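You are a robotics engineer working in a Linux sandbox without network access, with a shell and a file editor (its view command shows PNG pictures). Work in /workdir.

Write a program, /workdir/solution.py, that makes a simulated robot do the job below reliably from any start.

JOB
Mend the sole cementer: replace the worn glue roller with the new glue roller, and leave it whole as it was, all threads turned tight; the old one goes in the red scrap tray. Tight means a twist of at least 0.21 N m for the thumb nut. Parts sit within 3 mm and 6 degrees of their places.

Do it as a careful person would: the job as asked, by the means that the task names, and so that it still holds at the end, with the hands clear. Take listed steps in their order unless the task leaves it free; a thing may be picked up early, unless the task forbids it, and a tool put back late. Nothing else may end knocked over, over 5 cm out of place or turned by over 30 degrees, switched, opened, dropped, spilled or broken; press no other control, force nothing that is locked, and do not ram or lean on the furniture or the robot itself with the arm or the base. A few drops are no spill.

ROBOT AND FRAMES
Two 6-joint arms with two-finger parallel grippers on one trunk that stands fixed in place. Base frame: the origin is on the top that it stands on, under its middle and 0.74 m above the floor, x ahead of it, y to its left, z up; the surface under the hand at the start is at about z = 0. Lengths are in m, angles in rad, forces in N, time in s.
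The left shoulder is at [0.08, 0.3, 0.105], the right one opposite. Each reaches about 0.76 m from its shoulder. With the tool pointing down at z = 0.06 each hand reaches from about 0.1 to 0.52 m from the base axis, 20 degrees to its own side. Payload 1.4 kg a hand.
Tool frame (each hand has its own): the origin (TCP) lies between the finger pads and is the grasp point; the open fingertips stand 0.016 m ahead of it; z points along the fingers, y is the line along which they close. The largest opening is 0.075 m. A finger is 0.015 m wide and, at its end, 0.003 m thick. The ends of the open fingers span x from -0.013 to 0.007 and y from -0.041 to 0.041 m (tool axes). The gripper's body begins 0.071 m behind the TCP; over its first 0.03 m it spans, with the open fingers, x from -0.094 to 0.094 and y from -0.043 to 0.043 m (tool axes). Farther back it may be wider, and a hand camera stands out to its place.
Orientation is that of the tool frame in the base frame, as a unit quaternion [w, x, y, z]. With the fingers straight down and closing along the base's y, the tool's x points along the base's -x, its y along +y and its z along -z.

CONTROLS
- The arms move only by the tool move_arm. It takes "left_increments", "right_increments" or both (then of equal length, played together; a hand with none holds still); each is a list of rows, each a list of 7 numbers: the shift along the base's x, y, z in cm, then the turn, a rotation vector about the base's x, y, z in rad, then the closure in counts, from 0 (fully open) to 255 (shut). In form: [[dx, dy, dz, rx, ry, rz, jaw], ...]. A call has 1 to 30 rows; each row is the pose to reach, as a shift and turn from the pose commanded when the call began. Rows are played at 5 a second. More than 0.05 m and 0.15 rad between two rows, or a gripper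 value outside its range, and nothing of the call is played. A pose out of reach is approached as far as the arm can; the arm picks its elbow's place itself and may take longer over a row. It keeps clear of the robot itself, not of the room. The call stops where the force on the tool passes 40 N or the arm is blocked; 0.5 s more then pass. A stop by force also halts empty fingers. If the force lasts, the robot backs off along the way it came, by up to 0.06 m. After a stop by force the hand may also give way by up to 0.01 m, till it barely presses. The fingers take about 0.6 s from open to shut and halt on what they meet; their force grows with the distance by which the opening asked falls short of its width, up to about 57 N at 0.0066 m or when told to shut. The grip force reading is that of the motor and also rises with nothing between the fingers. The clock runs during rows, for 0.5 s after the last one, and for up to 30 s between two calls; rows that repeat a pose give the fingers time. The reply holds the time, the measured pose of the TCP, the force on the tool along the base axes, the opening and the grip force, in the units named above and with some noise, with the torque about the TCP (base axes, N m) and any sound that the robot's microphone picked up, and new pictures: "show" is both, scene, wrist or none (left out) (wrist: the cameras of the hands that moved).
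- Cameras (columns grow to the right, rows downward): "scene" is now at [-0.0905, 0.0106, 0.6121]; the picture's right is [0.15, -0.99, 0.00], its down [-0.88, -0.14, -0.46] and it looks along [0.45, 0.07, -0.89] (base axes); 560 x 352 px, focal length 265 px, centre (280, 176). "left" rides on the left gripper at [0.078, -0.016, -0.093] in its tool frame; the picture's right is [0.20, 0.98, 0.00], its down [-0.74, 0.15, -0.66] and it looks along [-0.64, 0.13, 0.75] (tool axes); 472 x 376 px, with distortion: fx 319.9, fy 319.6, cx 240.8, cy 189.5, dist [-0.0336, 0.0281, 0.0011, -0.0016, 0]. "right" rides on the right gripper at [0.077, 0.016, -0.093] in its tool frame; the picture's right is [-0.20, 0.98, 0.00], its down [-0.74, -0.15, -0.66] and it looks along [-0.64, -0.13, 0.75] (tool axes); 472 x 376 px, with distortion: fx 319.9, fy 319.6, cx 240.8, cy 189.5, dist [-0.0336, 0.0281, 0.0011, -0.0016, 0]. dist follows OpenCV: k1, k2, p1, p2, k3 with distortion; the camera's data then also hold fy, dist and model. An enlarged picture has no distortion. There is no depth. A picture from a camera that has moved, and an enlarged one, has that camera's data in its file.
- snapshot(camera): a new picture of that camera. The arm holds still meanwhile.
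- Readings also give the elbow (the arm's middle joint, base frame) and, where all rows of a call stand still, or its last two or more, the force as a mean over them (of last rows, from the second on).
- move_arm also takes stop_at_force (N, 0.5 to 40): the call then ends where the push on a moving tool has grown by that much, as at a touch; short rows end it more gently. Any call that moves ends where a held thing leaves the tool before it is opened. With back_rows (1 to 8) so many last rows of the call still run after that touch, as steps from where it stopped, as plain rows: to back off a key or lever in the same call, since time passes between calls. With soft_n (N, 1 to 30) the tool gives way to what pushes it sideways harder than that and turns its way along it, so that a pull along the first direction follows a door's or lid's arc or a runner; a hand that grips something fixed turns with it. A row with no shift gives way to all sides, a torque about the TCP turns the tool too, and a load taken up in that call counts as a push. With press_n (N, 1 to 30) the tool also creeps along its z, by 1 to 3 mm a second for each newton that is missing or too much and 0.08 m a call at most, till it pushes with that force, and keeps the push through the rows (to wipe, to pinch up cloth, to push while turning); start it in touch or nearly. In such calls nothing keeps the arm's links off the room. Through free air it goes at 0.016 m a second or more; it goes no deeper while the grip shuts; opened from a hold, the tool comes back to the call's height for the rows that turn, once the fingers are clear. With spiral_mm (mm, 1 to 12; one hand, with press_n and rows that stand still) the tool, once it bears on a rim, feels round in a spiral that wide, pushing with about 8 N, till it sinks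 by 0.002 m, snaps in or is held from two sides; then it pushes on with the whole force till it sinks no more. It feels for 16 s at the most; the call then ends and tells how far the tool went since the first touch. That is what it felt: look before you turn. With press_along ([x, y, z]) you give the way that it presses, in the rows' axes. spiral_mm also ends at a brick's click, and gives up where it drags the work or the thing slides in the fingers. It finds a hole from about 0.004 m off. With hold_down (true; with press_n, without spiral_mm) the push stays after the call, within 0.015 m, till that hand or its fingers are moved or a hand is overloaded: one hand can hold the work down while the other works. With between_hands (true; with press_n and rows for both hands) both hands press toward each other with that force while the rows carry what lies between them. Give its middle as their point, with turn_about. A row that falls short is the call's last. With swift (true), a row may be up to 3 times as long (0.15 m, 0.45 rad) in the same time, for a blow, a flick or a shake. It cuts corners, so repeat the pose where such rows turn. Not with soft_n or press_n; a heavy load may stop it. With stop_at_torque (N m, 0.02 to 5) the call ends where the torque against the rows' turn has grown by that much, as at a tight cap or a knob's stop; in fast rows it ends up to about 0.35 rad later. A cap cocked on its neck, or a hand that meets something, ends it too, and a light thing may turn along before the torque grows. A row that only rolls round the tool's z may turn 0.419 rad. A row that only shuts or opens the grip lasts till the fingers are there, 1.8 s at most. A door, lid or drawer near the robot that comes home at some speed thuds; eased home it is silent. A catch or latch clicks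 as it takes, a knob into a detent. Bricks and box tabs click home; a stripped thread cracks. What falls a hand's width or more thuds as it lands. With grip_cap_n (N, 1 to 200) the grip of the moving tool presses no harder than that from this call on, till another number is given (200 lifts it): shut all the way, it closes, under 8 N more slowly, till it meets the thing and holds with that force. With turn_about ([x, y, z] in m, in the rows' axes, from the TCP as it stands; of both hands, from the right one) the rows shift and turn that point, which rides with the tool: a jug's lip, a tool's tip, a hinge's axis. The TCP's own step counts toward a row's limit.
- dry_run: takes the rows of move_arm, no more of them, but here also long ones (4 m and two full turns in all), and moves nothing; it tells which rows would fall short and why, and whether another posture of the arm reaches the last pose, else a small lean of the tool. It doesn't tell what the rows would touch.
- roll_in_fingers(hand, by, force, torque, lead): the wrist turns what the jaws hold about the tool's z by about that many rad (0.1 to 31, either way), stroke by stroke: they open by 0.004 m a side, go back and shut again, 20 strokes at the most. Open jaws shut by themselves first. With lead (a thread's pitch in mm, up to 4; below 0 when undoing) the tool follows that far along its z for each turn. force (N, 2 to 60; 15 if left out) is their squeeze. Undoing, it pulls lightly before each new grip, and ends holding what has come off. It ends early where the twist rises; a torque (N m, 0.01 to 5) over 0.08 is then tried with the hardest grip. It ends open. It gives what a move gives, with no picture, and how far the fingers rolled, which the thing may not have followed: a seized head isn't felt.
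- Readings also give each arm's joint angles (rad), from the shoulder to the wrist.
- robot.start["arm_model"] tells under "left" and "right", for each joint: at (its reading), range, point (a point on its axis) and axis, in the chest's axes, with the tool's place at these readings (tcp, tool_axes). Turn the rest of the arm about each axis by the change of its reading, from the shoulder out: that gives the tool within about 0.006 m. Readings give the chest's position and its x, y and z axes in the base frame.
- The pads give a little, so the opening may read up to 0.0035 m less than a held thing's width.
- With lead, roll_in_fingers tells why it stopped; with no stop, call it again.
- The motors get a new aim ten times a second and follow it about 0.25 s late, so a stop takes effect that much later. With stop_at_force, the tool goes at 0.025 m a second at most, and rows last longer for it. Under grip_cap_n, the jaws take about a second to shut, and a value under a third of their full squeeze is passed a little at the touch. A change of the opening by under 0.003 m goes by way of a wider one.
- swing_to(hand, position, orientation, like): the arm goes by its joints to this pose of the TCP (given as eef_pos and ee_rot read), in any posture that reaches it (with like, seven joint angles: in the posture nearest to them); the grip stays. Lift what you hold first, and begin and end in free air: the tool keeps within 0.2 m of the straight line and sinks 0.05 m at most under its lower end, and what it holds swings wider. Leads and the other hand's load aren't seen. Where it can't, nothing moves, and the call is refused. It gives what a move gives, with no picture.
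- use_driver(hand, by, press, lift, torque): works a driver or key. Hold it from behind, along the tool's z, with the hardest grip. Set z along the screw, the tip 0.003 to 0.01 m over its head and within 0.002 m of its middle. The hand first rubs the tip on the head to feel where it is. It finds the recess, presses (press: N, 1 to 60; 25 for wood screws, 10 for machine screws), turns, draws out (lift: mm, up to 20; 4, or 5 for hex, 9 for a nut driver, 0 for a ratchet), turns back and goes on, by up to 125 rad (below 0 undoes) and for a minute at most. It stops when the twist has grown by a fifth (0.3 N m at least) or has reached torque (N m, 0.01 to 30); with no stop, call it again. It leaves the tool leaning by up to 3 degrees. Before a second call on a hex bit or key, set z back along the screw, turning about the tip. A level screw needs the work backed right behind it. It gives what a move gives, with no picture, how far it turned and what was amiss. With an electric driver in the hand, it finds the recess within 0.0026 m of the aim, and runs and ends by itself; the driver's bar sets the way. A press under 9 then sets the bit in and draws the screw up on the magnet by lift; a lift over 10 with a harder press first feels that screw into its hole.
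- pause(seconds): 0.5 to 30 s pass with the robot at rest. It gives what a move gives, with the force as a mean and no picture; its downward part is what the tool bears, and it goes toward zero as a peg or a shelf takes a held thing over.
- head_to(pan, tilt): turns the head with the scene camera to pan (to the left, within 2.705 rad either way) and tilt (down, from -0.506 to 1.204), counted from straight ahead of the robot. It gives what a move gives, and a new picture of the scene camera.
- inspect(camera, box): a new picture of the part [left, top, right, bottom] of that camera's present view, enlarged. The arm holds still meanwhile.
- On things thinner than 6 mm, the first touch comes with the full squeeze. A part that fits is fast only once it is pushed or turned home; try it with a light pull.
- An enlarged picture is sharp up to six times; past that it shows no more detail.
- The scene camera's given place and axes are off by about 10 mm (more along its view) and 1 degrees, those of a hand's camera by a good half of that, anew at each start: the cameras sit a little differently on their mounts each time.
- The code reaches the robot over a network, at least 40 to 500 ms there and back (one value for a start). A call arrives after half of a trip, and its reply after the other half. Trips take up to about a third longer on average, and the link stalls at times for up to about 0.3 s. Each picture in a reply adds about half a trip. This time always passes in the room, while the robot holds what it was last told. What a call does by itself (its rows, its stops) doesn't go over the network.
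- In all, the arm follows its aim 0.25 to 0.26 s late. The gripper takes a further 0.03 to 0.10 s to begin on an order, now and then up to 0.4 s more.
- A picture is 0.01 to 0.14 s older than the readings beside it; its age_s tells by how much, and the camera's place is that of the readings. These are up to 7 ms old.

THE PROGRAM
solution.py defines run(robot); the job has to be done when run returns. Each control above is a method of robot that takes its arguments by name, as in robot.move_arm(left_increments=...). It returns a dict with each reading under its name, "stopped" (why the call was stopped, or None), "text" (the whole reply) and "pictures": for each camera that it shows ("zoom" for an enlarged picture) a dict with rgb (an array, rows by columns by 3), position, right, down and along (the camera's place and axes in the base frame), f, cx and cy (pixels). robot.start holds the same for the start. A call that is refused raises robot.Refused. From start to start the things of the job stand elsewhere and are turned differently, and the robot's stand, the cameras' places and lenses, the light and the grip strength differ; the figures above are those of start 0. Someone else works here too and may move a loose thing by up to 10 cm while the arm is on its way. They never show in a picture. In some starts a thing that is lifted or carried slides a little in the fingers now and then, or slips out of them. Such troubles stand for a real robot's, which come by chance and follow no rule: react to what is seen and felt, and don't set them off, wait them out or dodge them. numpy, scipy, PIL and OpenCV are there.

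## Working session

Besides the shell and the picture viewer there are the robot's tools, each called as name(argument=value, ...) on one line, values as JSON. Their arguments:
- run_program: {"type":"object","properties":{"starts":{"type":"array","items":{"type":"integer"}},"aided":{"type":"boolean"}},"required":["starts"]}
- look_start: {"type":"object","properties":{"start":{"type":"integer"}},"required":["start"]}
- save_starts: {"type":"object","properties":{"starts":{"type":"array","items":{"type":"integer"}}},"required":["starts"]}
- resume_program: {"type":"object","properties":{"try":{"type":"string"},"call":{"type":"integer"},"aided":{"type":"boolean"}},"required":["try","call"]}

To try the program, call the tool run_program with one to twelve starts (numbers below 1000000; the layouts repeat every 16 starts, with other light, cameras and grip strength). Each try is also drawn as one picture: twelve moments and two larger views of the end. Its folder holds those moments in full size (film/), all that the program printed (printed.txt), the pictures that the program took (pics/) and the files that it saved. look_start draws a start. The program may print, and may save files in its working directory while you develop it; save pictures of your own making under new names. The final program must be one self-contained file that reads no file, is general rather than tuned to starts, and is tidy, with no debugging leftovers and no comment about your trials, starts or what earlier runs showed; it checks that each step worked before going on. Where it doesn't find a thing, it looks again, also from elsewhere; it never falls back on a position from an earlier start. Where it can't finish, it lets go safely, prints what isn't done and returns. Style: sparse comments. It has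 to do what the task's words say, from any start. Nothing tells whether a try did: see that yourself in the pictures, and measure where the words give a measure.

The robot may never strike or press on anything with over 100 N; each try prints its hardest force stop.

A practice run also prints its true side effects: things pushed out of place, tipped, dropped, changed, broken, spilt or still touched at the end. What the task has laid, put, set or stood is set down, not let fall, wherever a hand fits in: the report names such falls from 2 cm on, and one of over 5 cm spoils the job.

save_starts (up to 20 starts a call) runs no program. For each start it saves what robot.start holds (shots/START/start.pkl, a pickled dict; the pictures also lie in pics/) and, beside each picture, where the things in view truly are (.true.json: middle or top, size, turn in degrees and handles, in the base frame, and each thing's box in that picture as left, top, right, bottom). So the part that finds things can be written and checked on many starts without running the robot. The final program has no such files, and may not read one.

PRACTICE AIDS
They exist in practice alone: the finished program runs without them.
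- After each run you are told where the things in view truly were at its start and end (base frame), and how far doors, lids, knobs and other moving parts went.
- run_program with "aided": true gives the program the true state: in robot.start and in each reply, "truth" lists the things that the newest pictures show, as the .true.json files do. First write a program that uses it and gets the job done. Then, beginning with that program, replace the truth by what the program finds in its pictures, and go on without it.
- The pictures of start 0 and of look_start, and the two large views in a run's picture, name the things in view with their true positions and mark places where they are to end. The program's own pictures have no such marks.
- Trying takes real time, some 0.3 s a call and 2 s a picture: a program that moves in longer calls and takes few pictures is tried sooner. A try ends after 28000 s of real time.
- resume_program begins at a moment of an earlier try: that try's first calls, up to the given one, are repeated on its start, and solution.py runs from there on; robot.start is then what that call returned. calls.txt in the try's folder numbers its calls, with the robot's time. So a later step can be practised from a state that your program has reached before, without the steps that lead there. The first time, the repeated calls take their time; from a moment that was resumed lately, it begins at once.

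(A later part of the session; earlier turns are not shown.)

```bash
cd /workdir; ls; wc -l src/*.py; cat build.sh; cat devfoot.py; cat src/a_geom.py src/b_model.py
```

```text
__pycache__
base0.py
build.sh
crop.py
dev.py
devfoot.py
drop.py
errs.py
exp.py
fake.py
kin.py
lg.sh
mont.py
pics
rd.py
res.py
resume.py
runs
shots
show.py
solution.py
src
start0
story.py
sub.py
t1.py
t10.py
t11.py
t12.py
t13.py
t14.py
t15.py
t16.py
t17.py
t18.py
t19.py
t2.py
t20.py
t21.py
t22.py
t23.py
t24.py
t25.py
t26.py
t3.py
t4.py
t5.py
t6.py
t7.py
t8.py
t9.py
tmp
zoom.py
  248 src/a_geom.py
  225 src/b_model.py
  214 src/c_vision.py
  219 src/d_arm.py
  291 src/e_world.py
  507 src/f_job.py
 1704 total
#!/bin/bash
cd /workdir; cat src/*.py $1 devfoot.py > solution.py; python3 -m py_compile solution.py

# ---- dev
import pickle, re, time, traceback, copy
np.set_printoptions(precision=1, suppress=True, linewidth=200)
LOG = []; NOTES = []; LINES = []; TRUTH = {}
def say(*a):
    LINES.append(f"[{len(LOG)}] " + " ".join(str(x) for x in a))
def mmdeg(s): return np.r_[s[:3] / MM, s[3:] / DEG]
def note(kind, name, match, T=None, view=None, bodies=None, others=()):
    say(f"#{len(NOTES)}" if view is not None and bodies else "", kind, name, "%.2f" % match, mmdeg(gap(T, np.eye(4))) if T is not None else "")
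    if view is not None and bodies:
        pack = lambda bs: [([(type(s).__name__, s.__dict__) for s in sh], T) for sh, T in bs]
        NOTES.append(dict(kind=kind, name=name, match=match, call=view.call, cam=view.cam, T=view.T.copy(), hidden=cv2.imencode('.png', view.hidden)[1], bodies=pack(bodies), others=pack(others)))
_vi = View.__init__
def _vinit(self, p):
    _vi(self, p); self.call, self.cam = p.get('call'), p.get('cam')
View.__init__ = _vinit
def truth(name):
    return [(np.round(np.array(t['centre']) * 1e3).astype(int).tolist(), t['yaw'], t['tilt']) for t in TRUTH.get('last', []) if t['name'] == name and 'centre' in t]
STATES = {}
def check(b, part):
    T = pose([.175, .07, 0]) @ inv(b.frame.T) @ part.T; c = apply(T, (part.corners.min(0) + part.corners.max(0)) / 2)
    ts = [t for t in TRUTH.get('last', []) if t['name'] == part.name and 'centre' in t]
    mine = f"at {c / MM} rot {rotvec(T[:3, :3]) / DEG}"
    if not ts: return say('   check', part.name, mine)
    t = min(ts, key=lambda t: norm(t['centre'] - c))
    say('   check', part.name, mine, 'err', (c - t['centre']) / MM, 'true yaw/tilt', t['yaw'], t['tilt'])
AK = 'q aim bias play travel opening sightings mount states inverse weights load_width'.split()
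PK = 'T last held seated slack tight wrench seat'.split()
def staged(b, rounds):
    first = 0; TRUTH['b'] = b
    if globals().get('RESUME'):
        s = RESUME['state']; first = s['k']
        for a, d in zip(b.arms, s['arms']): a.__dict__.update(d); a.load = b.parts[d['load']] if d['load'] is not None else None
        for p, d in zip(b.parts, s['parts']): p.__dict__.update(d); p.gripped = d['gripped'] and Grip(*d['gripped'])
        b.__dict__.update(s['bench'])
    for k in list(rounds)[first:]:
        STATES[k] = copy.deepcopy(dict(k=k, call=len(LOG), readings={x: y for x, y in b.link.readings.items() if x != 'pictures'},
            bench={x: y for x, y in b.__dict__.items() if isinstance(y, np.ndarray)},
            arms=[{**{x: getattr(a, x) for x in AK if hasattr(a, x)}, 'load': b.parts.index(a.load) if a.load else None} for a in b.arms],
            parts=[{**{x: getattr(p, x) for x in PK if hasattr(p, x)}, 'gripped': getattr(p, 'gripped', None) and tuple(p.gripped)} for p in b.parts]))
        if k > globals().get('LAST', 99): raise KeyboardInterrupt
        say(f"===== round {k} t={b.link.readings['time']}")
        yield k
if globals().get('RESUME'): Mechanic.locate_things = lambda s: None
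class Spy:
    def __init__(s, r):
        s.r = r; s.start = r.start; s.Refused = r.Refused
        if globals().get('RESUME'): s.start = {**RESUME['state']['readings'], **r.start, **s.snapshot(camera='scene')}
    def __getattr__(s, name):
        def f(**k):
            if name == 'move_arm' and globals().get('inject') and not TRUTH.get('busy'):
                TRUTH['busy'] = True; r = inject(s, k); TRUTH['busy'] = False
                if r: return r
            r = getattr(s.r, name)(**k)
            for c, p in r.get('pictures', {}).items(): p['call'], p['cam'] = len(LOG), c
            q = dict(r); q['pictures'] = {c: {**p, 'rgb': cv2.imencode('.jpg', np.ascontiguousarray(p['rgb'][..., ::-1]), [1, 97, cv2.IMWRITE_JPEG_SAMPLING_FACTOR, cv2.IMWRITE_JPEG_SAMPLING_FACTOR_444])[1]} for c, p in r.get('pictures', {}).items()}
            LOG.append((name, k, q))
            if name not in ('snapshot', 'inspect'): TRUTH['last'] = []
            if r.get('truth') and r.get('pictures'): TRUTH['last'] = TRUTH.get('last', []) + [t for t in r['truth'] if t not in TRUTH.get('last', [])]
            ex = [l for l in r['text'].split('\n') if not re.match(r'(left_|right_|chest|time|head|left joints allow|right joints allow|taken|[\d.]+ times|.*mean over)', l)]
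            if ex or r['stopped']: say('   >>', name, r['stopped'], ex)
            return r
        return f
_run = globals().get('trial') or run
def run(robot):
    t0 = time.time(); c0 = time.process_time()
    spy = Spy(robot)
    try: _run(spy)
    except KeyboardInterrupt: pass
    except Exception: say(traceback.format_exc()); print('CRASH')
    finally:
        say('real %.0f cpu %.0f' % (time.time() - t0, time.process_time() - c0))
        open('log.txt', 'w').write('\n'.join(LINES) + '\n')
        pickle.dump(dict(start={k: v for k, v in spy.start.items()}, log=LOG, notes=NOTES, states=STATES), open('log.pkl', 'wb'))
"""Replace the glue roller of the sole cementer.

Solid models of the machine and its parts are fitted to the edges in the
pictures. That gives where the parts are, how they sit in the fingers and how
far the arms' readings are off.
"""
from collections import Counter, namedtuple
from contextlib import suppress
from functools import lru_cache
from itertools import product

import cv2
import numpy as np
from scipy.linalg import block_diag
from scipy.ndimage import maximum_filter1d
from scipy.spatial.distance import cdist
from scipy.spatial.transform import Rotation

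MM = 1e-3
DEG = np.pi / 180
X, Y, Z = np.eye(3)
SIDES = (1, -1)
CUBE = np.array(list(product(SIDES, repeat=3)))
GAMMA = 2.2
RNG = np.random.default_rng(0)


class Trouble(Exception):
    """A step did not work out."""


# ---------------------------------------------------------------- poses

def turn(vector):
    return Rotation.from_rotvec(vector).as_matrix()


def rotvec(matrix):
    return Rotation.from_matrix(matrix).as_rotvec()


def angle(a, b):
    return np.arctan2(norm(np.cross(a, b)), a @ b)


def swing(a, b, short=0.0):
    """The least turn that takes one direction to another, or stops short of it by an angle."""
    return turn(unit(np.cross(a, b) + 1e-7 * X) * max(angle(a, b) - short, 0))


def pose(position=(0, 0, 0), rotation=np.eye(3)):
    T = np.eye(4)
    T[:3, :3], T[:3, 3] = rotation, position
    return T


def inv(T):
    return pose(-T[:3, :3].T @ T[:3, 3], T[:3, :3].T)


def apply(T, points):
    return np.asarray(points) @ T[:3, :3].T + T[:3, 3]


def shifted(T, shift):
    return pose(T[:3, 3] + shift, T[:3, :3])


def spun(T, vector):
    return T @ pose(rotation=turn(vector))


def nudged(T, step):
    """T shifted and turned about its own origin, along the outer axes."""
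    return pose(T[:3, 3] + step[:3], turn(step[3:]) @ T[:3, :3])


def gap(A, B):
    """The step that nudges B to A."""
    return np.r_[A[:3, 3] - B[:3, 3], rotvec(A[:3, :3] @ B[:3, :3].T)]


def between(A, B, pace, arc):
    step = gap(B, A)
    count = int(max(norm(step[:3]) / pace, norm(step[3:]) / arc)) + 1
    return [nudged(A, step * k / count) for k in range(1, count + 1)]


def norm(v):
    return np.linalg.norm(v, axis=-1)


def unit(v):
    return v / (norm(v)[..., None] + 1e-12)


def spread(mm, degrees):
    return np.r_[np.ones(3) * mm * MM, np.ones(3) * degrees * DEG]


def yaw_of(T):
    return np.arctan2(T[1, 0] - T[0, 1], T[0, 0] + T[1, 1])


# ---------------------------------------------------------------- solids

class Box:
    """A box given by its spans in mm."""

    def __init__(self, colour, x, y, z, bevel=0.0, traced=True):
        spans = np.sort([x, y, z]) * MM
        self.colour, self.bevel, self.traced = colour, bevel * MM, traced
        self.centre, self.half = spans.mean(1), np.ptp(spans, axis=1) / 2

    def hit(self, eye, rays):
        rays = np.where(abs(rays) < 1e-9, 1e-9, rays)
        middle, reach = (self.centre - eye) / rays, abs((self.half - 0.3 * self.bevel) / rays)
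        near, far = (middle - reach).max(1), (middle + reach).min(1)
        normals = -np.eye(3)[(middle - reach).argmax(1)] * np.sign(rays)
        return np.where((near < far) & (near > 0), near, np.inf), normals

    def edges(self, eye, pitch):
        """Yield points, tangents and outward directions of the edges that face the eye."""
        for axis in range(3):
            along, a, b = np.roll(np.eye(3), -axis, axis=0)
            for m, n in ((a, b), (a, -b), (-a, b), (-a, -b)):
                middle = self.centre + (m + n) * self.half
                facing = int((eye - middle) @ m > 0) + int((eye - middle) @ n > 0)
                if facing == 0 or (facing == 2 and self.bevel):
                    continue
                out = unit(np.cross(along, eye - middle))
                out = out if out @ (m + n) > 0 else -out
                middle = middle + self.bevel * (out - m - n)
                yield middle + np.outer(stations(self.half[axis] - self.bevel, pitch), along), along, out

    def corners(self):
        return self.centre + self.half * CUBE

    def surface(self, pitch):
        return self.centre + self.half * shell(self.half, pitch)


class Rod:
    """A cylinder along one axis, in mm: its span on that axis and its place on the other two."""

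    def __init__(self, colour, axis, span, radius, at=(0, 0), traced=True):
        self.colour, self.radius, self.traced = colour, radius * MM, traced
        self.along, self.a, self.b = np.roll(np.eye(3), -axis, axis=0)
        self.centre = np.insert(np.array(at, float), axis, np.mean(span)) * MM
        self.half = np.ptp(span) / 2 * MM

    def hit(self, eye, rays):
        eye = eye - self.centre
        height, climb = eye @ self.along, rays @ self.along
        flat_eye, flat = eye - height * self.along, rays - np.outer(climb, self.along)
        climb = np.where(abs(climb) < 1e-9, 1e-9, climb)
        a, b = (flat ** 2).sum(1) + 1e-12, flat @ flat_eye
        square = b * b - a * (flat_eye @ flat_eye - self.radius ** 2)
        root = np.sqrt(np.maximum(square, 0))
        side, cap = (-b - root) / a, -height / climb - abs(self.half / climb)
        near, far = np.maximum(side, cap), np.minimum((-b + root) / a, cap + 2 * abs(self.half / climb))
        normals = np.where((side > cap)[:, None], unit(flat_eye + flat * side[:, None]),
                           -np.outer(np.sign(climb), self.along))
        return np.where((square > 0) & (near < far) & (near > 0), near, np.inf), normals

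    def ring(self, count):
        angles = np.arange(count) * 2 * np.pi / count
        return np.outer(np.cos(angles), self.a) + np.outer(np.sin(angles), self.b)

    def edges(self, eye, pitch):
        radial = self.ring(max(10, int(2 * np.pi * self.radius / pitch)))
        for cap in (self.along, -self.along):
            points = self.centre + cap * self.half + radial * self.radius
            seen = ((eye - points) @ cap > 0) | (((eye - points) * radial).sum(1) > 0)
            yield points[seen], np.cross(self.along, radial[seen]), radial[seen] + cap
        flat = (eye - self.centre) * (1 - self.along)
        if norm(flat) > self.radius and self.half > pitch / 2:
            cos = self.radius / norm(flat)
            for sin in np.sqrt(1 - cos * cos) * np.array([1, -1]):
                out = cos * unit(flat) + sin * np.cross(self.along, unit(flat))
                line = np.outer(stations(self.half, pitch), self.along)
                yield self.centre + out * self.radius + line, self.along, out

    def corners(self):
        rim = self.centre + self.ring(16) * self.radius
        return np.r_[rim + self.along * self.half, rim - self.along * self.half]

    def surface(self, pitch):
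        half = np.where(self.along, self.half, self.radius)
        grid = shell(half, pitch)
        flat = grid * (1 - self.along)
        return self.centre + half * (grid * self.along + unit(flat) * abs(flat).max(1, keepdims=True))


class Outline:
    """A bare silhouette in mm, which hides nothing."""

    traced = True

    def __init__(self, colour, points):
        self.colour, self.points = colour, np.array(points) * MM
        self.centre = (self.points[0] + self.points[-1] + self.points[len(points) // 2]) / 3

    def hit(self, eye, rays):
        return np.full(len(rays), np.inf), rays

    def edges(self, eye, pitch):
        first = self.points[0]
        sense = np.sign(np.cross(self.points[1] - first, eye - first) @ (first - self.centre))
        for a, b in zip(self.points, self.points[1:]):
            line = np.outer(stations(norm(b - a) / 2, pitch / 2), unit(b - a))
            yield (a + b) / 2 + line, unit(b - a), sense * unit(np.cross(b - a, eye - a))


def stations(half, pitch):
    count = max(1, int(2 * half / pitch))
    return ((np.arange(count) + 0.5) / count * 2 - 1) * half


def shell(half, pitch):
    """A grid on the faces of the unit cube, as fine as a box of these half sizes needs."""
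    grid = np.stack(np.meshgrid(*(np.linspace(-1, 1, int(2 * h / pitch) + 2) for h in half)), -1).reshape(-1, 3)
    return grid[abs(grid).max(1) == 1]


class Relief:
    """The height of some parts over the table, grown sideways by a margin."""

    CELL, CORNER, SIZE = 0.002, (-0.3, -0.7), np.array([550, 700])

    def __init__(self, parts, margin=CELL):
        heights = np.zeros(self.SIZE, np.float32)
        for part in parts:
            points = apply(part.T, part.surface)
            np.maximum.at(heights, self.cells(points), points[:, 2].astype(np.float32))
        size = 2 * round(margin / self.CELL) + 1
        self.heights = cv2.dilate(heights, cv2.getStructuringElement(cv2.MORPH_ELLIPSE, (size, size)))

    def cells(self, points):
        index = np.clip(np.rint((points[..., :2] - self.CORNER) / self.CELL), 0, self.SIZE - 1).astype(int)
        return index[..., 0], index[..., 1]

    def under(self, points):
        return self.heights[self.cells(points)]

    def headroom(self, points):
        return (points[..., 2] - self.under(points)).min(-1)


# ---------------------------------------------------------------- the things, in mm

COLOURS = dict(wood=(140, 98, 58), green=(62, 112, 82), plate=(190, 187, 182), black=(38, 37, 36),
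               steel=(135, 130, 125), brass=(130, 85, 12), blue=(58, 92, 118), orange=(225, 95, 28),
               worn=(105, 78, 40), beech=(165, 120, 70), red=(180, 28, 22), paper=(200, 190, 172), hole=(6, 6, 6))

# The machine's origin is on the table under the rollers' middle; y runs along them to the motor.
FRAME = [Box("green", (-60, 135), (-105, 145), (0, 12), bevel=2.5),
         Box("plate", (-57, -39), (-50, 50), (12, 12.3)),
         Box("blue", (15.5, 56), (89, 136), (12, 58.7), bevel=3),
         Rod("blue", 0, (56, 111), 20, (113.3, 36.3)),
         Box("steel", (-34, 34), (-58, 58), (12, 25), bevel=3, traced=False),
         *[Rod("steel", 2, (12, 14.5), 4.6, (x, y)) for x in (-48.8, 124) for y in (-93.7, 133.8)],
         *[Box("green", (i * 12.5, i * 36), (j * 60, j * 72), (12, 118)) for i in SIDES for j in SIDES],
         *[Box("green", (i * 8.5, i * 12.5), (j * 60, j * 72), (12, 64)) for i in SIDES for j in SIDES],
         *[Box("green", (-8.5, 8.5), (j * 60, j * 72), (12, 44)) for j in SIDES],
         *[Rod("plate", 2, (118, 136.6), 3.9, (24 * j, 66 * j)) for j in SIDES]]
PLATE = [Box("plate", (-36, 36), (-82, 82), (-14, -6)), Box("black", (-7, 7), (-25, 25), (-8, 14), bevel=3)]
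NUT = [Rod("black", 2, (-2.5, 7.5), 14.8), Rod("black", 2, (-7.5, -2.5), 9), Rod("hole", 2, (-7.6, 7.6), 4.3)]
BLOCK = [Box("brass", (-26, 26), (-31, -25.3), (-30, -11.3)),
         Box("brass", (-11.6, 11.6), (-25.3, -11), (-30, -8.3)),
         Box("brass", (-16.8, 16.8), (-11, -7.8), (-30, -13.3)),
         Box("brass", (-1.5, 1.5), (-7.8, 18.5), (-30, -20.5)),
         Box("brass", (-1.5, 1.5), (18.5, 31), (-30, 30))]
PRESSURE_ROLLER = [Rod("plate", 1, (-50, 50), 17), Rod("plate", 1, (-58, 58), 15), Rod("plate", 1, (-75, 75), 12),
                   *[Rod("black", 1, (j * y, j * (y + 1)), r) for j in SIDES for y, r in ((50, 15.1), (58, 12.1))],
                   *[Rod("worn", 1, (j * 75, j * 75.1), 12) for j in SIDES]]
TRAY = [Box("red", (-52, 52), (-107, 107), (0, 4), traced=False),
        *[Box("red", (i * 52, i * 55), (-110, 110), (0, 35), bevel=1) for i in SIDES],
        *[Box("red", (-55, 55), (j * 107, j * 110), (0, 35), bevel=1) for j in SIDES]]
CRADLE = [Box("beech", (-24, 24), (-85, 85), (0, 8), traced=False),
          *[Box("beech", (-13, 13), (j * 64, j * 69), (5, 22), traced=False) for j in SIDES],
          *[Box("beech", (i * 13, i * 20), (j * 60, j * 71), (5, 37), traced=False) for i in SIDES for j in SIDES]]
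LEAFLET = [Box("paper", (-163, 140), (-210, 210), (-1, 0)), Box("green", (-133, -66), (-190, -103), (0, 0.3))]
STAND = [Rod("black", 2, (0, 40), 50),
         *[Box("black", (24, 96), (j * 200, j * 400), (0, 12)) for j in SIDES],
         *[Rod("black", 2, (0, 160), 50, (60, j * 300)) for j in SIDES]]


def glue_roller(colour):
    return [Rod(colour, 1, (-50, 50), 22), Rod("steel", 1, (-58.5, 58.5), 11), Rod("steel", 1, (-75, 75), 8),
            Rod("brass", 1, (75, 83), 10.3)]


# A finger's silhouette as the hand camera sees it, in tool axes with y from the pad outward.
FINGER = np.array([(-52.8, 2.0, -37), (-34.3, 1.0, -15), (-20.8, 0.2, 1), (-12.4, -0.1, 9), (-5.5, -0.4, 15),
                   (5.6, -0.7, 14.7), (5.6, 1.0, 14.7), (6.5, 2.0, 13), (5.0, 4.7, 5), (5.0, 6.3, -5),
                   (5.4, 7.8, -13), (5.2, 11.4, -21), (5.2, 17.2, -35)])


def fingers(width, points=FINGER):
    return [(points + [0, width / 2 / MM, 0]) * [1, side, 1] for side in SIDES]


def hand(width, hollow=True):
    """Boxes round the fingers, the gripper's body and the camera; width in mm."""
    boxes = [Box("black", (-98, 9), (-max(width / 2 + 30, 45), max(width / 2 + 30, 45)), (-150, -60)),
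             Box("black", (60, 95), (-32, 32), (-122, -82))]
    levels = [16, 13, 9, 5, 0, -6, -13, -21, -29, -37, -45, -52, -56, -60]
    for front, back in zip(levels, levels[1:]):
        length = np.interp(back, (-60, -52, -37, -15, 1, 9, 16), (98, 75, 53, 34, 21, 13, 5))
        thick = np.interp(back, (-60, -35, -13, 5, 16), (28, 17.5, 8, 4.7, 2))
        boxes += [Box("black", (-length, 7), (j * width / 2 * hollow, j * (width / 2 + thick)), (front, back))
                  for j in SIDES]
    return boxes


@lru_cache(maxsize=None)
def hand_surface(width, hollow=True):
    return np.vstack([box.surface(0.006) for box in hand(width, hollow)])


@lru_cache(maxsize=None)
def hand_corners(width):
    return np.vstack([box.corners() for box in hand(width)])


def hand_down(heading, lean):
    """Tool axes with the camera facing along heading and the fingers leaning that way too."""
    return turn(Z * heading) @ turn(-Y * lean) @ np.diag([-1.0, 1.0, -1.0])


# The tool's pose in a part's frame, the part's thickness between the pads and their opening round it in mm.
Grip = namedtuple("Grip", "tool width opening")


class Thing:
    """Something on the bench, at the pose T once it has been found."""

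    axis = None         # the axis that it is round about
    twofold = False     # whether it looks the same after a half turn
    lies = (-Z,)        # its directions that can point down at rest, by their distance from upright
    wobble = 1.5        # by how many degrees it may be off these
    riders = ()         # the parts that sit in it when it is looked for

    def __init__(self, name, shape, marks=(), **traits):
        """marks are its patches of colour: name, middle and size in mm."""
        self.name, self.shape, self.marks = name, shape, marks
        self.corners = np.vstack([solid.corners() for solid in shape])
        self.surface = np.vstack([solid.surface(0.003) for solid in shape])
        self.sample = RNG.permutation(self.surface)[:300]
        self.T = self.last = None
        self.seated = False
        vars(self).update(traits)

    def attitudes(self):
        """Its directions that may point down, each with a weight."""
        return [(1.0, down) for down in self.lies]

    def bodies(self, T):
        return [(self.shape, T)] + [(shape, T @ seat) for shape, seat in self.riders]

    def lose(self):
        self.T, self.last, self.seated = None, self.last if self.T is None else self.T, False

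    def foot(self):
        return apply(self.T, self.corners)[:, 2].min()

    def resting(self, T, floor=0.0):
        return shifted(T, Z * (floor - apply(T, self.corners)[:, 2].min()))

    def aligned(self, T, like):
        """T spun about the thing's own axis to come nearest to another pose."""
        if self.axis is None:
            return T
        return pose(T[:3, 3], swing(like[:3, :3] @ self.axis, T[:3, :3] @ self.axis) @ like[:3, :3])

    def spins(self, T):
        if self.axis is None:
            return [T]
        return [spun(T, self.axis * degrees * DEG) for degrees in sorted(range(-165, 181, 15), key=abs)]


class Part(Thing):
    """A part that an arm takes from its seat in the machine's frame to a spot beside it, and back."""

    pinches = ()        # where it can be held: point, closing direction and thickness; the usual one first
    pad = (-4, 0, 8)    # the point of the tool that goes there
    lean = 20           # of the hand in the usual grip, in degrees
    gates = ()          # heights above its seat at which it enters something narrow
    weight, wobble = 0.0, 5

    def __init__(self, name, shape, marks, arm, seat, spot, side=None):
        super().__init__(name, shape, marks)
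        self.arm, self.seat, self.spot = arm, seat, np.array(spot) * MM
        self.centroid = np.mean([solid.centre for solid in shape[:3]], axis=0)
        self.usual = self.grip(self.pinches[0], side or arm.side, self.lean)
        self.held = self.gripped = None

    def attitudes(self):
        axes = [X] if self.axis is not None else [X, Y]
        return super().attitudes() + [(0.9, turn(axis * side * degrees * DEG) @ -Z)
                                      for degrees, axis, side in product((17, 34, 51, 68), axes, SIDES)]

    def grip(self, pinch, side, lean, spare=18):
        point, across, width = pinch
        R = swing(X, across) @ hand_down(-side * np.pi / 2, lean * DEG)
        return Grip(pose((point - R @ self.pad) * MM, R), width, min(width + spare, 75))

    def grips(self, spare):
        return [self.grip(*choice, spare) for choice in product(self.pinches, SIDES, range(-180, 180, 4))]

    def judge(self, misfit):
        self.seated = norm(misfit[:3]) < 0.0025 and norm(misfit[3:]) < 4.5 * DEG


class Nut(Part):
    axis, lies = Z, (-Z, Y, -Y, Z)
    pinches = [((0, 0, z), X, 29.5) for z in (1, 3, -2)]
    pad, lean, gates = (0, 0, 11), 10, (0.011,)
    PITCH, THREAD = 1.25 * MM, 7.5 * MM
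    slack, tight, wrench = 0.0, False, None

    def __init__(self, arm, spot):
        seat = pose((0.024 * arm.side, 0.066 * arm.side, 0.1335))
        super().__init__("thumb nut", NUT, [("black", (0, 0, 2), 28)], arm, seat, spot)

    def judge(self, misfit):
        """A nut counts as seated anywhere on its stud; slack is how far up."""
        self.seated = norm(misfit[:2]) < 0.003 and -0.003 < misfit[2] < 0.009 and norm(misfit[3:]) < 10 * DEG
        self.slack = np.clip(misfit[2], 0, self.THREAD)
        self.tight = self.tight and self.seated and self.slack < 0.0025


class Plate(Part):
    twofold = True
    pinches = [((0, y, 4), X, 14) for y in (0, 14, -14)]
    pad, lean, gates, weight = (-3, 0, 10), 10, (0.019,), 2.0

    def __init__(self, arm, spot):
        super().__init__("bridge plate", PLATE, [("plate", (0, 0, -8), 100)], arm, pose(Z * 0.132), spot)


class Block(Part):
    lies = unit(np.array([-Z, -Y, (0, -0.64, 0.77), (0.92, 0.4, 0), (-0.92, 0.4, 0)]))
    pinches = [*[((0, 25, z), X, 3) for z in (13, 24, -8)], *[((0, y, -17), X, 52) for y in (-16, -28)],
               *[((x, -19.4, -14), Y, 23) for x in (17, -17)], *[((x, -17, -19), Z, 22) for x in (12, -12)]]
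    pad, gates, weight = (-3, 0, 3), (0.054,), 1.2

    def __init__(self, arm, spot):
        seat = pose((0, 0.084 * arm.side, 0.094), np.diag([arm.side, arm.side, 1]))
        super().__init__("gap block", BLOCK, [("brass", (0, -18, -17), 35)], arm, seat, spot, side=1)


class PressureRoller(Part):
    axis, twofold = Y, True
    pinches = [((0, y, 0), X, 34) for y in (0, 15, -15, 30, -30)]
    gates, weight = (0.028,), 4.3

    def __init__(self, arm, spot):
        super().__init__("pressure roller", PRESSURE_ROLLER, [("steel", (0, 0, 0), 60)], arm, pose(Z * 0.098), spot)


class GlueRoller(Part):
    axis = Y
    pinches = [((0, y, 0), X, 44) for y in (0, 15, -15, 30, -30)]
    gates, weight = (0.074, 0.020), 3.9

    def __init__(self, state, arm, spot):
        marks = dict(new=[("orange", (0, 0, 0), 68)],
                     worn=[("brass", (0, 79, 0), 14), ("steel", (0, -63, 0), 19), ("steel", (0, 63, 0), 19)])
        shape = glue_roller("orange" if state == "new" else "worn")
        super().__init__(f"{state} glue roller", shape, marks[state], arm, pose(Z * 0.052), spot)
```

```bash
cd /workdir; cat src/c_vision.py
```

```text
# ---------------------------------------------------------------- pictures

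def tint(rgb):
    """Brightness and two hue channels, nearly independent of the exposure in their differences."""
    rgb = np.asarray(rgb, np.float32) + 12
    total = rgb.sum(-1)
    r, g, b = np.moveaxis(rgb, -1, 0) / total
    return np.stack([0.3 * np.log(total), 1.8 * (r - g), 0.8 * (r + g - 2 * b)], -1)


class View:
    """An undistorted picture with the pose of its camera."""

    def __init__(self, picture):
        self.f = picture["f"]
        self.centre = np.array([picture["cx"], picture["cy"]]) - 0.5
        rgb = np.ascontiguousarray(picture["rgb"], np.uint8)
        self.size = np.array(rgb.shape[1::-1])
        if picture.get("dist") is not None:
            lens, plain = (np.array([[self.f, 0, self.centre[0]], [0, fy, self.centre[1]], [0, 0, 1]])
                           for fy in (picture["fy"], self.f))
            maps = cv2.initUndistortRectifyMap(lens, np.array(picture["dist"], float), None, plain,
                                               rgb.shape[1::-1], cv2.CV_32FC1)
            rgb = cv2.remap(rgb, *maps, cv2.INTER_CUBIC, borderMode=cv2.BORDER_REPLICATE)
        self.rgb = 255 * cv2.GaussianBlur((rgb.astype(np.float32) / 255) ** GAMMA, (0, 0), 0.7) ** (1 / GAMMA)
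        self.tint = tint(cv2.GaussianBlur(self.rgb, (0, 0), 0.7))
        axes = np.column_stack([picture[k] for k in ("right", "down", "along")])
        self.read = pose(picture["position"], turn(rotvec(axes)))
        self.T = self.read
        self.hidden = np.zeros(rgb.shape[:2], np.uint8)

    @property
    def eye(self):
        return self.T[:3, 3]

    def project(self, points):
        local = apply(inv(self.T), points)
        return local[..., :2] / np.maximum(local[..., 2:], 0.01) * self.f + self.centre

    def rays(self, pixels):
        flat = (np.atleast_2d(pixels) - self.centre) / self.f
        return unit(np.c_[flat, np.ones(len(flat))]) @ self.T[:3, :3].T

    def on_plane(self, pixels, height):
        rays = self.rays(pixels)
        return self.eye + rays * ((height - self.eye[2]) / np.minimum(rays[:, 2:], -1e-3))

    def shows(self, pixels):
        inside = ((pixels > 4) & (pixels < self.size - 5)).all(-1)
        return inside & (self.lookup(self.hidden, pixels) == 0)

    def lookup(self, image, pixels):
        index = np.clip(np.rint(pixels), 0, self.size - 1).astype(int)
        return image[index[..., 1], index[..., 0]]

    def cover(self, clouds, grow=0):
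        """A mask of the convex hulls of some clouds of points, grown by so many pixels."""
        mask = np.zeros_like(self.hidden)
        for points in clouds:
            cv2.fillConvexPoly(mask, cv2.convexHull(np.clip(self.project(points), -2e4, 2e4).astype(np.int32)), 1)
        return cv2.dilate(mask, np.ones((2 * grow + 1, 2 * grow + 1)))


def cast(view, pixels, bodies):
    """Depth, normal, tint and solid number of what each pixel should show."""
    rays = view.rays(pixels)
    depth = np.full(len(rays), 9.0)
    normals = np.tile(Z, (len(rays), 1))
    tints = np.tile(tint(COLOURS["wood"]), (len(rays), 1))
    which = np.full(len(rays), -1)
    solids = [(solid, T) for shape, T in bodies for solid in shape]
    for number, (solid, T) in enumerate(solids):
        near, normal = solid.hit((view.eye - T[:3, 3]) @ T[:3, :3], rays @ T[:3, :3])
        front = near < depth
        if front.any():
            depth[front], normals[front] = near[front], normal[front] @ T[:3, :3].T
            tints[front], which[front] = tint(COLOURS[solid.colour]), number
    return depth, normals, tints, which


class Trace:
    """The edges of some bodies that a view should show, with the step in tint expected across each."""

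    def __init__(self, view, bodies, others=(), pitch=6):
        self.view = view
        rows = [np.zeros((0, 10))]
        solids = [(solid, T) for shape, T in bodies for solid in shape]
        for number, (solid, T) in enumerate(solids):
            if solid.traced:
                R = T[:3, :3]
                eye = (view.eye - T[:3, 3]) @ R
                for points, along, out in solid.edges(eye, pitch * norm(eye - solid.centre) / view.f):
                    ones = np.ones((len(points), 1))
                    rows.append(np.hstack([apply(T, points), ones * along @ R.T, ones * out @ R.T, ones * number]))
        rows = np.vstack(rows)
        rows = rows[view.shows(view.project(rows[:, :3]))]
        points, number = rows[:, :3], rows[:, 9].astype(int)
        pixels = view.project(points)
        across = unit(view.project(points + 1e-4 * rows[:, 3:6]) - pixels)[:, ::-1] * [1, -1]
        outward = ((view.project(points + 1e-4 * rows[:, 6:9]) - pixels) * across).sum(1)
        across *= np.where(outward < 0, -1, 1)[:, None]
        sides = cast(view, np.r_[pixels - 1.5 * across, pixels + 1.5 * across], [*bodies, *others])
        depth, normals, tints, which = (np.array(np.split(values, 2)) for values in sides)
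        distance = norm(points - view.eye)
        slack = 0.002 + 8 * distance / view.f
        step = tints[1] - tint([COLOURS[solid.colour] for solid, _ in solids])[number]
        bare = np.array([isinstance(solid, Outline) for solid, _ in solids])[number]
        flush = (norm(step) < 0.01) & ((normals[0] * normals[1]).sum(1) > 0.9)
        keep = (bare | (which[0] == number)) & ((depth[1] > distance - slack) | (which[1] == number)) & ~flush
        self.points, self.pixels, self.across = points[keep], pixels[keep], across[keep]
        self.step, self.solid = unit(step[keep]).astype(np.float32), number[keep]
        crowd = np.maximum(1 - cdist(self.pixels, self.pixels) / pitch, 0).sum(1)
        self.weight = np.clip(0.4 + 2 * norm(step[keep]), 0, 1) / crowd

    def flow(self, frame):
        """How the pixels move when the bodies shift along and turn about the axes of a frame."""
        R, local = frame[:3, :3], apply(inv(frame), self.points)
        moves = [R @ axis for axis in np.eye(3)] + [np.cross(axis, local) @ R.T for axis in np.eye(3)]
        return np.stack([self.view.project(self.points + 1e-5 * move) - self.pixels for move in moves], -1) / 1e-5

    @staticmethod
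    def response(change, step):
        return np.maximum((change * step).sum(-1), 0.4 * norm(change))

    def scores(self, frame, motions, reach):
        some = RNG.permutation(len(self.points))[:260]
        pixels = self.pixels[some] + np.moveaxis(self.flow(frame)[some] @ motions.T, -1, 0)
        outer, inner = (self.view.lookup(self.view.tint, pixels + side * reach * self.across[some]) for side in (1, -1))
        strength = self.response(outer - inner, self.step[some])
        return (strength / (strength + 0.12)) @ self.weight[some]

    def measure(self, reach):
        """Offset in pixels of the nearest fitting edge in the picture, and how clear it is."""
        if not len(self.points):
            return np.zeros(0), np.zeros(0)
        offsets = np.arange(-reach - 3, reach + 4)
        line = self.pixels[:, None] + offsets[:, None] * self.across[:, None]
        along = self.across[:, None, ::-1] * [1, -1]
        profile = sum(cv2.remap(self.view.rgb, (line + k * along).astype(np.float32), None, cv2.INTER_LINEAR,
                                borderMode=cv2.BORDER_REPLICATE) for k in (-1.5, 0, 1.5)) / 3
        light = 255 * (profile / 255) ** GAMMA
        slope = norm(light[:, 2:] - light[:, :-2])
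        tints = tint(profile)
        strength = self.response(tints[:, 4:] - tints[:, :-4], self.step[:, None])
        before, here, after = slope[:, :-2], slope[:, 1:-1], slope[:, 2:]
        exact = offsets[2:-2] + np.clip(0.5 * (after - before) / (2 * here - before - after + 1e-6), -0.5, 0.5)
        clear = strength ** 2 / (strength ** 2 + 0.05 ** 2) * ((here >= before) & (here > after))
        best = (clear * np.sqrt(strength) * np.exp(-(exact / reach) ** 2)).argmax(1)
        rows = np.arange(len(best))
        return exact[rows, best], clear[rows, best]


class Fit:
    """The rigid motion of some bodies that lays their edges on those in the views.

    doubt (spreads or a covariance) tells how far they may shift along and turn about the axes of frame.
    """

    def __init__(self, views, bodies, frame, doubt, others=()):
        self.views, self.bodies, self.frame, self.others = views, bodies, frame, others
        self.prior = np.linalg.inv(doubt if doubt.ndim == 2 else np.diag(doubt ** 2))
        results = [self.refine(start) for start in self.search()]
        _, self.step, self.covariance, self.count, self.expected = max(results, key=lambda result: result[0])
        self.match = self.count / (self.expected + 3)
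        self.motion = self.motion_of(self.step)

    def motion_of(self, step):
        return self.frame @ pose(step[:3], turn(step[3:])) @ inv(self.frame)

    def traces(self, step):
        bodies = [(shape, self.motion_of(step) @ T) for shape, T in self.bodies]
        return [Trace(view, bodies, self.others) for view in self.views], self.frame @ pose(step[:3])

    def search(self):
        """A few distinct good guesses, from random tries at ever finer scales."""
        elite = np.zeros((1, 6))
        for stage, reach in enumerate((8, 5, 3, 2)):
            traces, frame = self.traces(elite[0])
            traces = [trace for trace in traces if len(trace.points)]
            if not traces:
                return elite[:1]
            flow = np.vstack([np.einsum("ni,nik->nk", trace.across, trace.flow(frame)) for trace in traces])
            metric = flow.T @ flow / len(flow)
            scatter = np.linalg.inv(self.prior + (stage > 0) * 5 * metric / reach ** 2)
            tries = RNG.standard_normal((1000 if stage else 2500, 6)) @ np.linalg.cholesky(scatter).T
            tries = np.r_[elite, tries + elite[RNG.integers(len(elite), size=len(tries))]]
            score = sum(trace.scores(frame, tries - elite[0], reach) for trace in traces)
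            score = score / score.max() - 0.004 * (tries @ self.prior * tries).sum(1)
            elite = tries[np.argsort(-score)[:25]]
        starts = []
        for step in [*elite, np.zeros(6)]:
            apart = all((step - other) @ metric @ (step - other) > 9 for other in starts)
            if apart and (len(starts) < 2 or not step.any()):
                starts.append(step)
        return starts

    def refine(self, step):
        prior = self.prior
        for reach in (8, 5, 3, 3):
            traces, frame = self.traces(step)
            flow = np.vstack([np.einsum("ni,nik->nk", trace.across, trace.flow(frame)) for trace in traces])
            offset, clear = np.hstack([trace.measure(reach) for trace in traces])
            weight = np.hstack([trace.weight for trace in traces])
            change = np.zeros(6)
            for width in np.geomspace(reach * 0.7, reach * 0.3, 6):
                trust = weight * clear / (1 + ((offset - flow @ change) / width) ** 2) ** 2
                information = flow.T @ (flow * trust[:, None]) / 4 + prior
                change = np.linalg.solve(information, flow.T @ (trust * offset) / 4 - prior @ step)
            step = step + change
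        found = weight @ (clear * (abs(offset - flow @ change) < 1.5))
        merit = found / (weight.sum() + 20) - 0.004 * step @ prior @ step
        return merit, step, np.linalg.inv(information), found, weight.sum()
```

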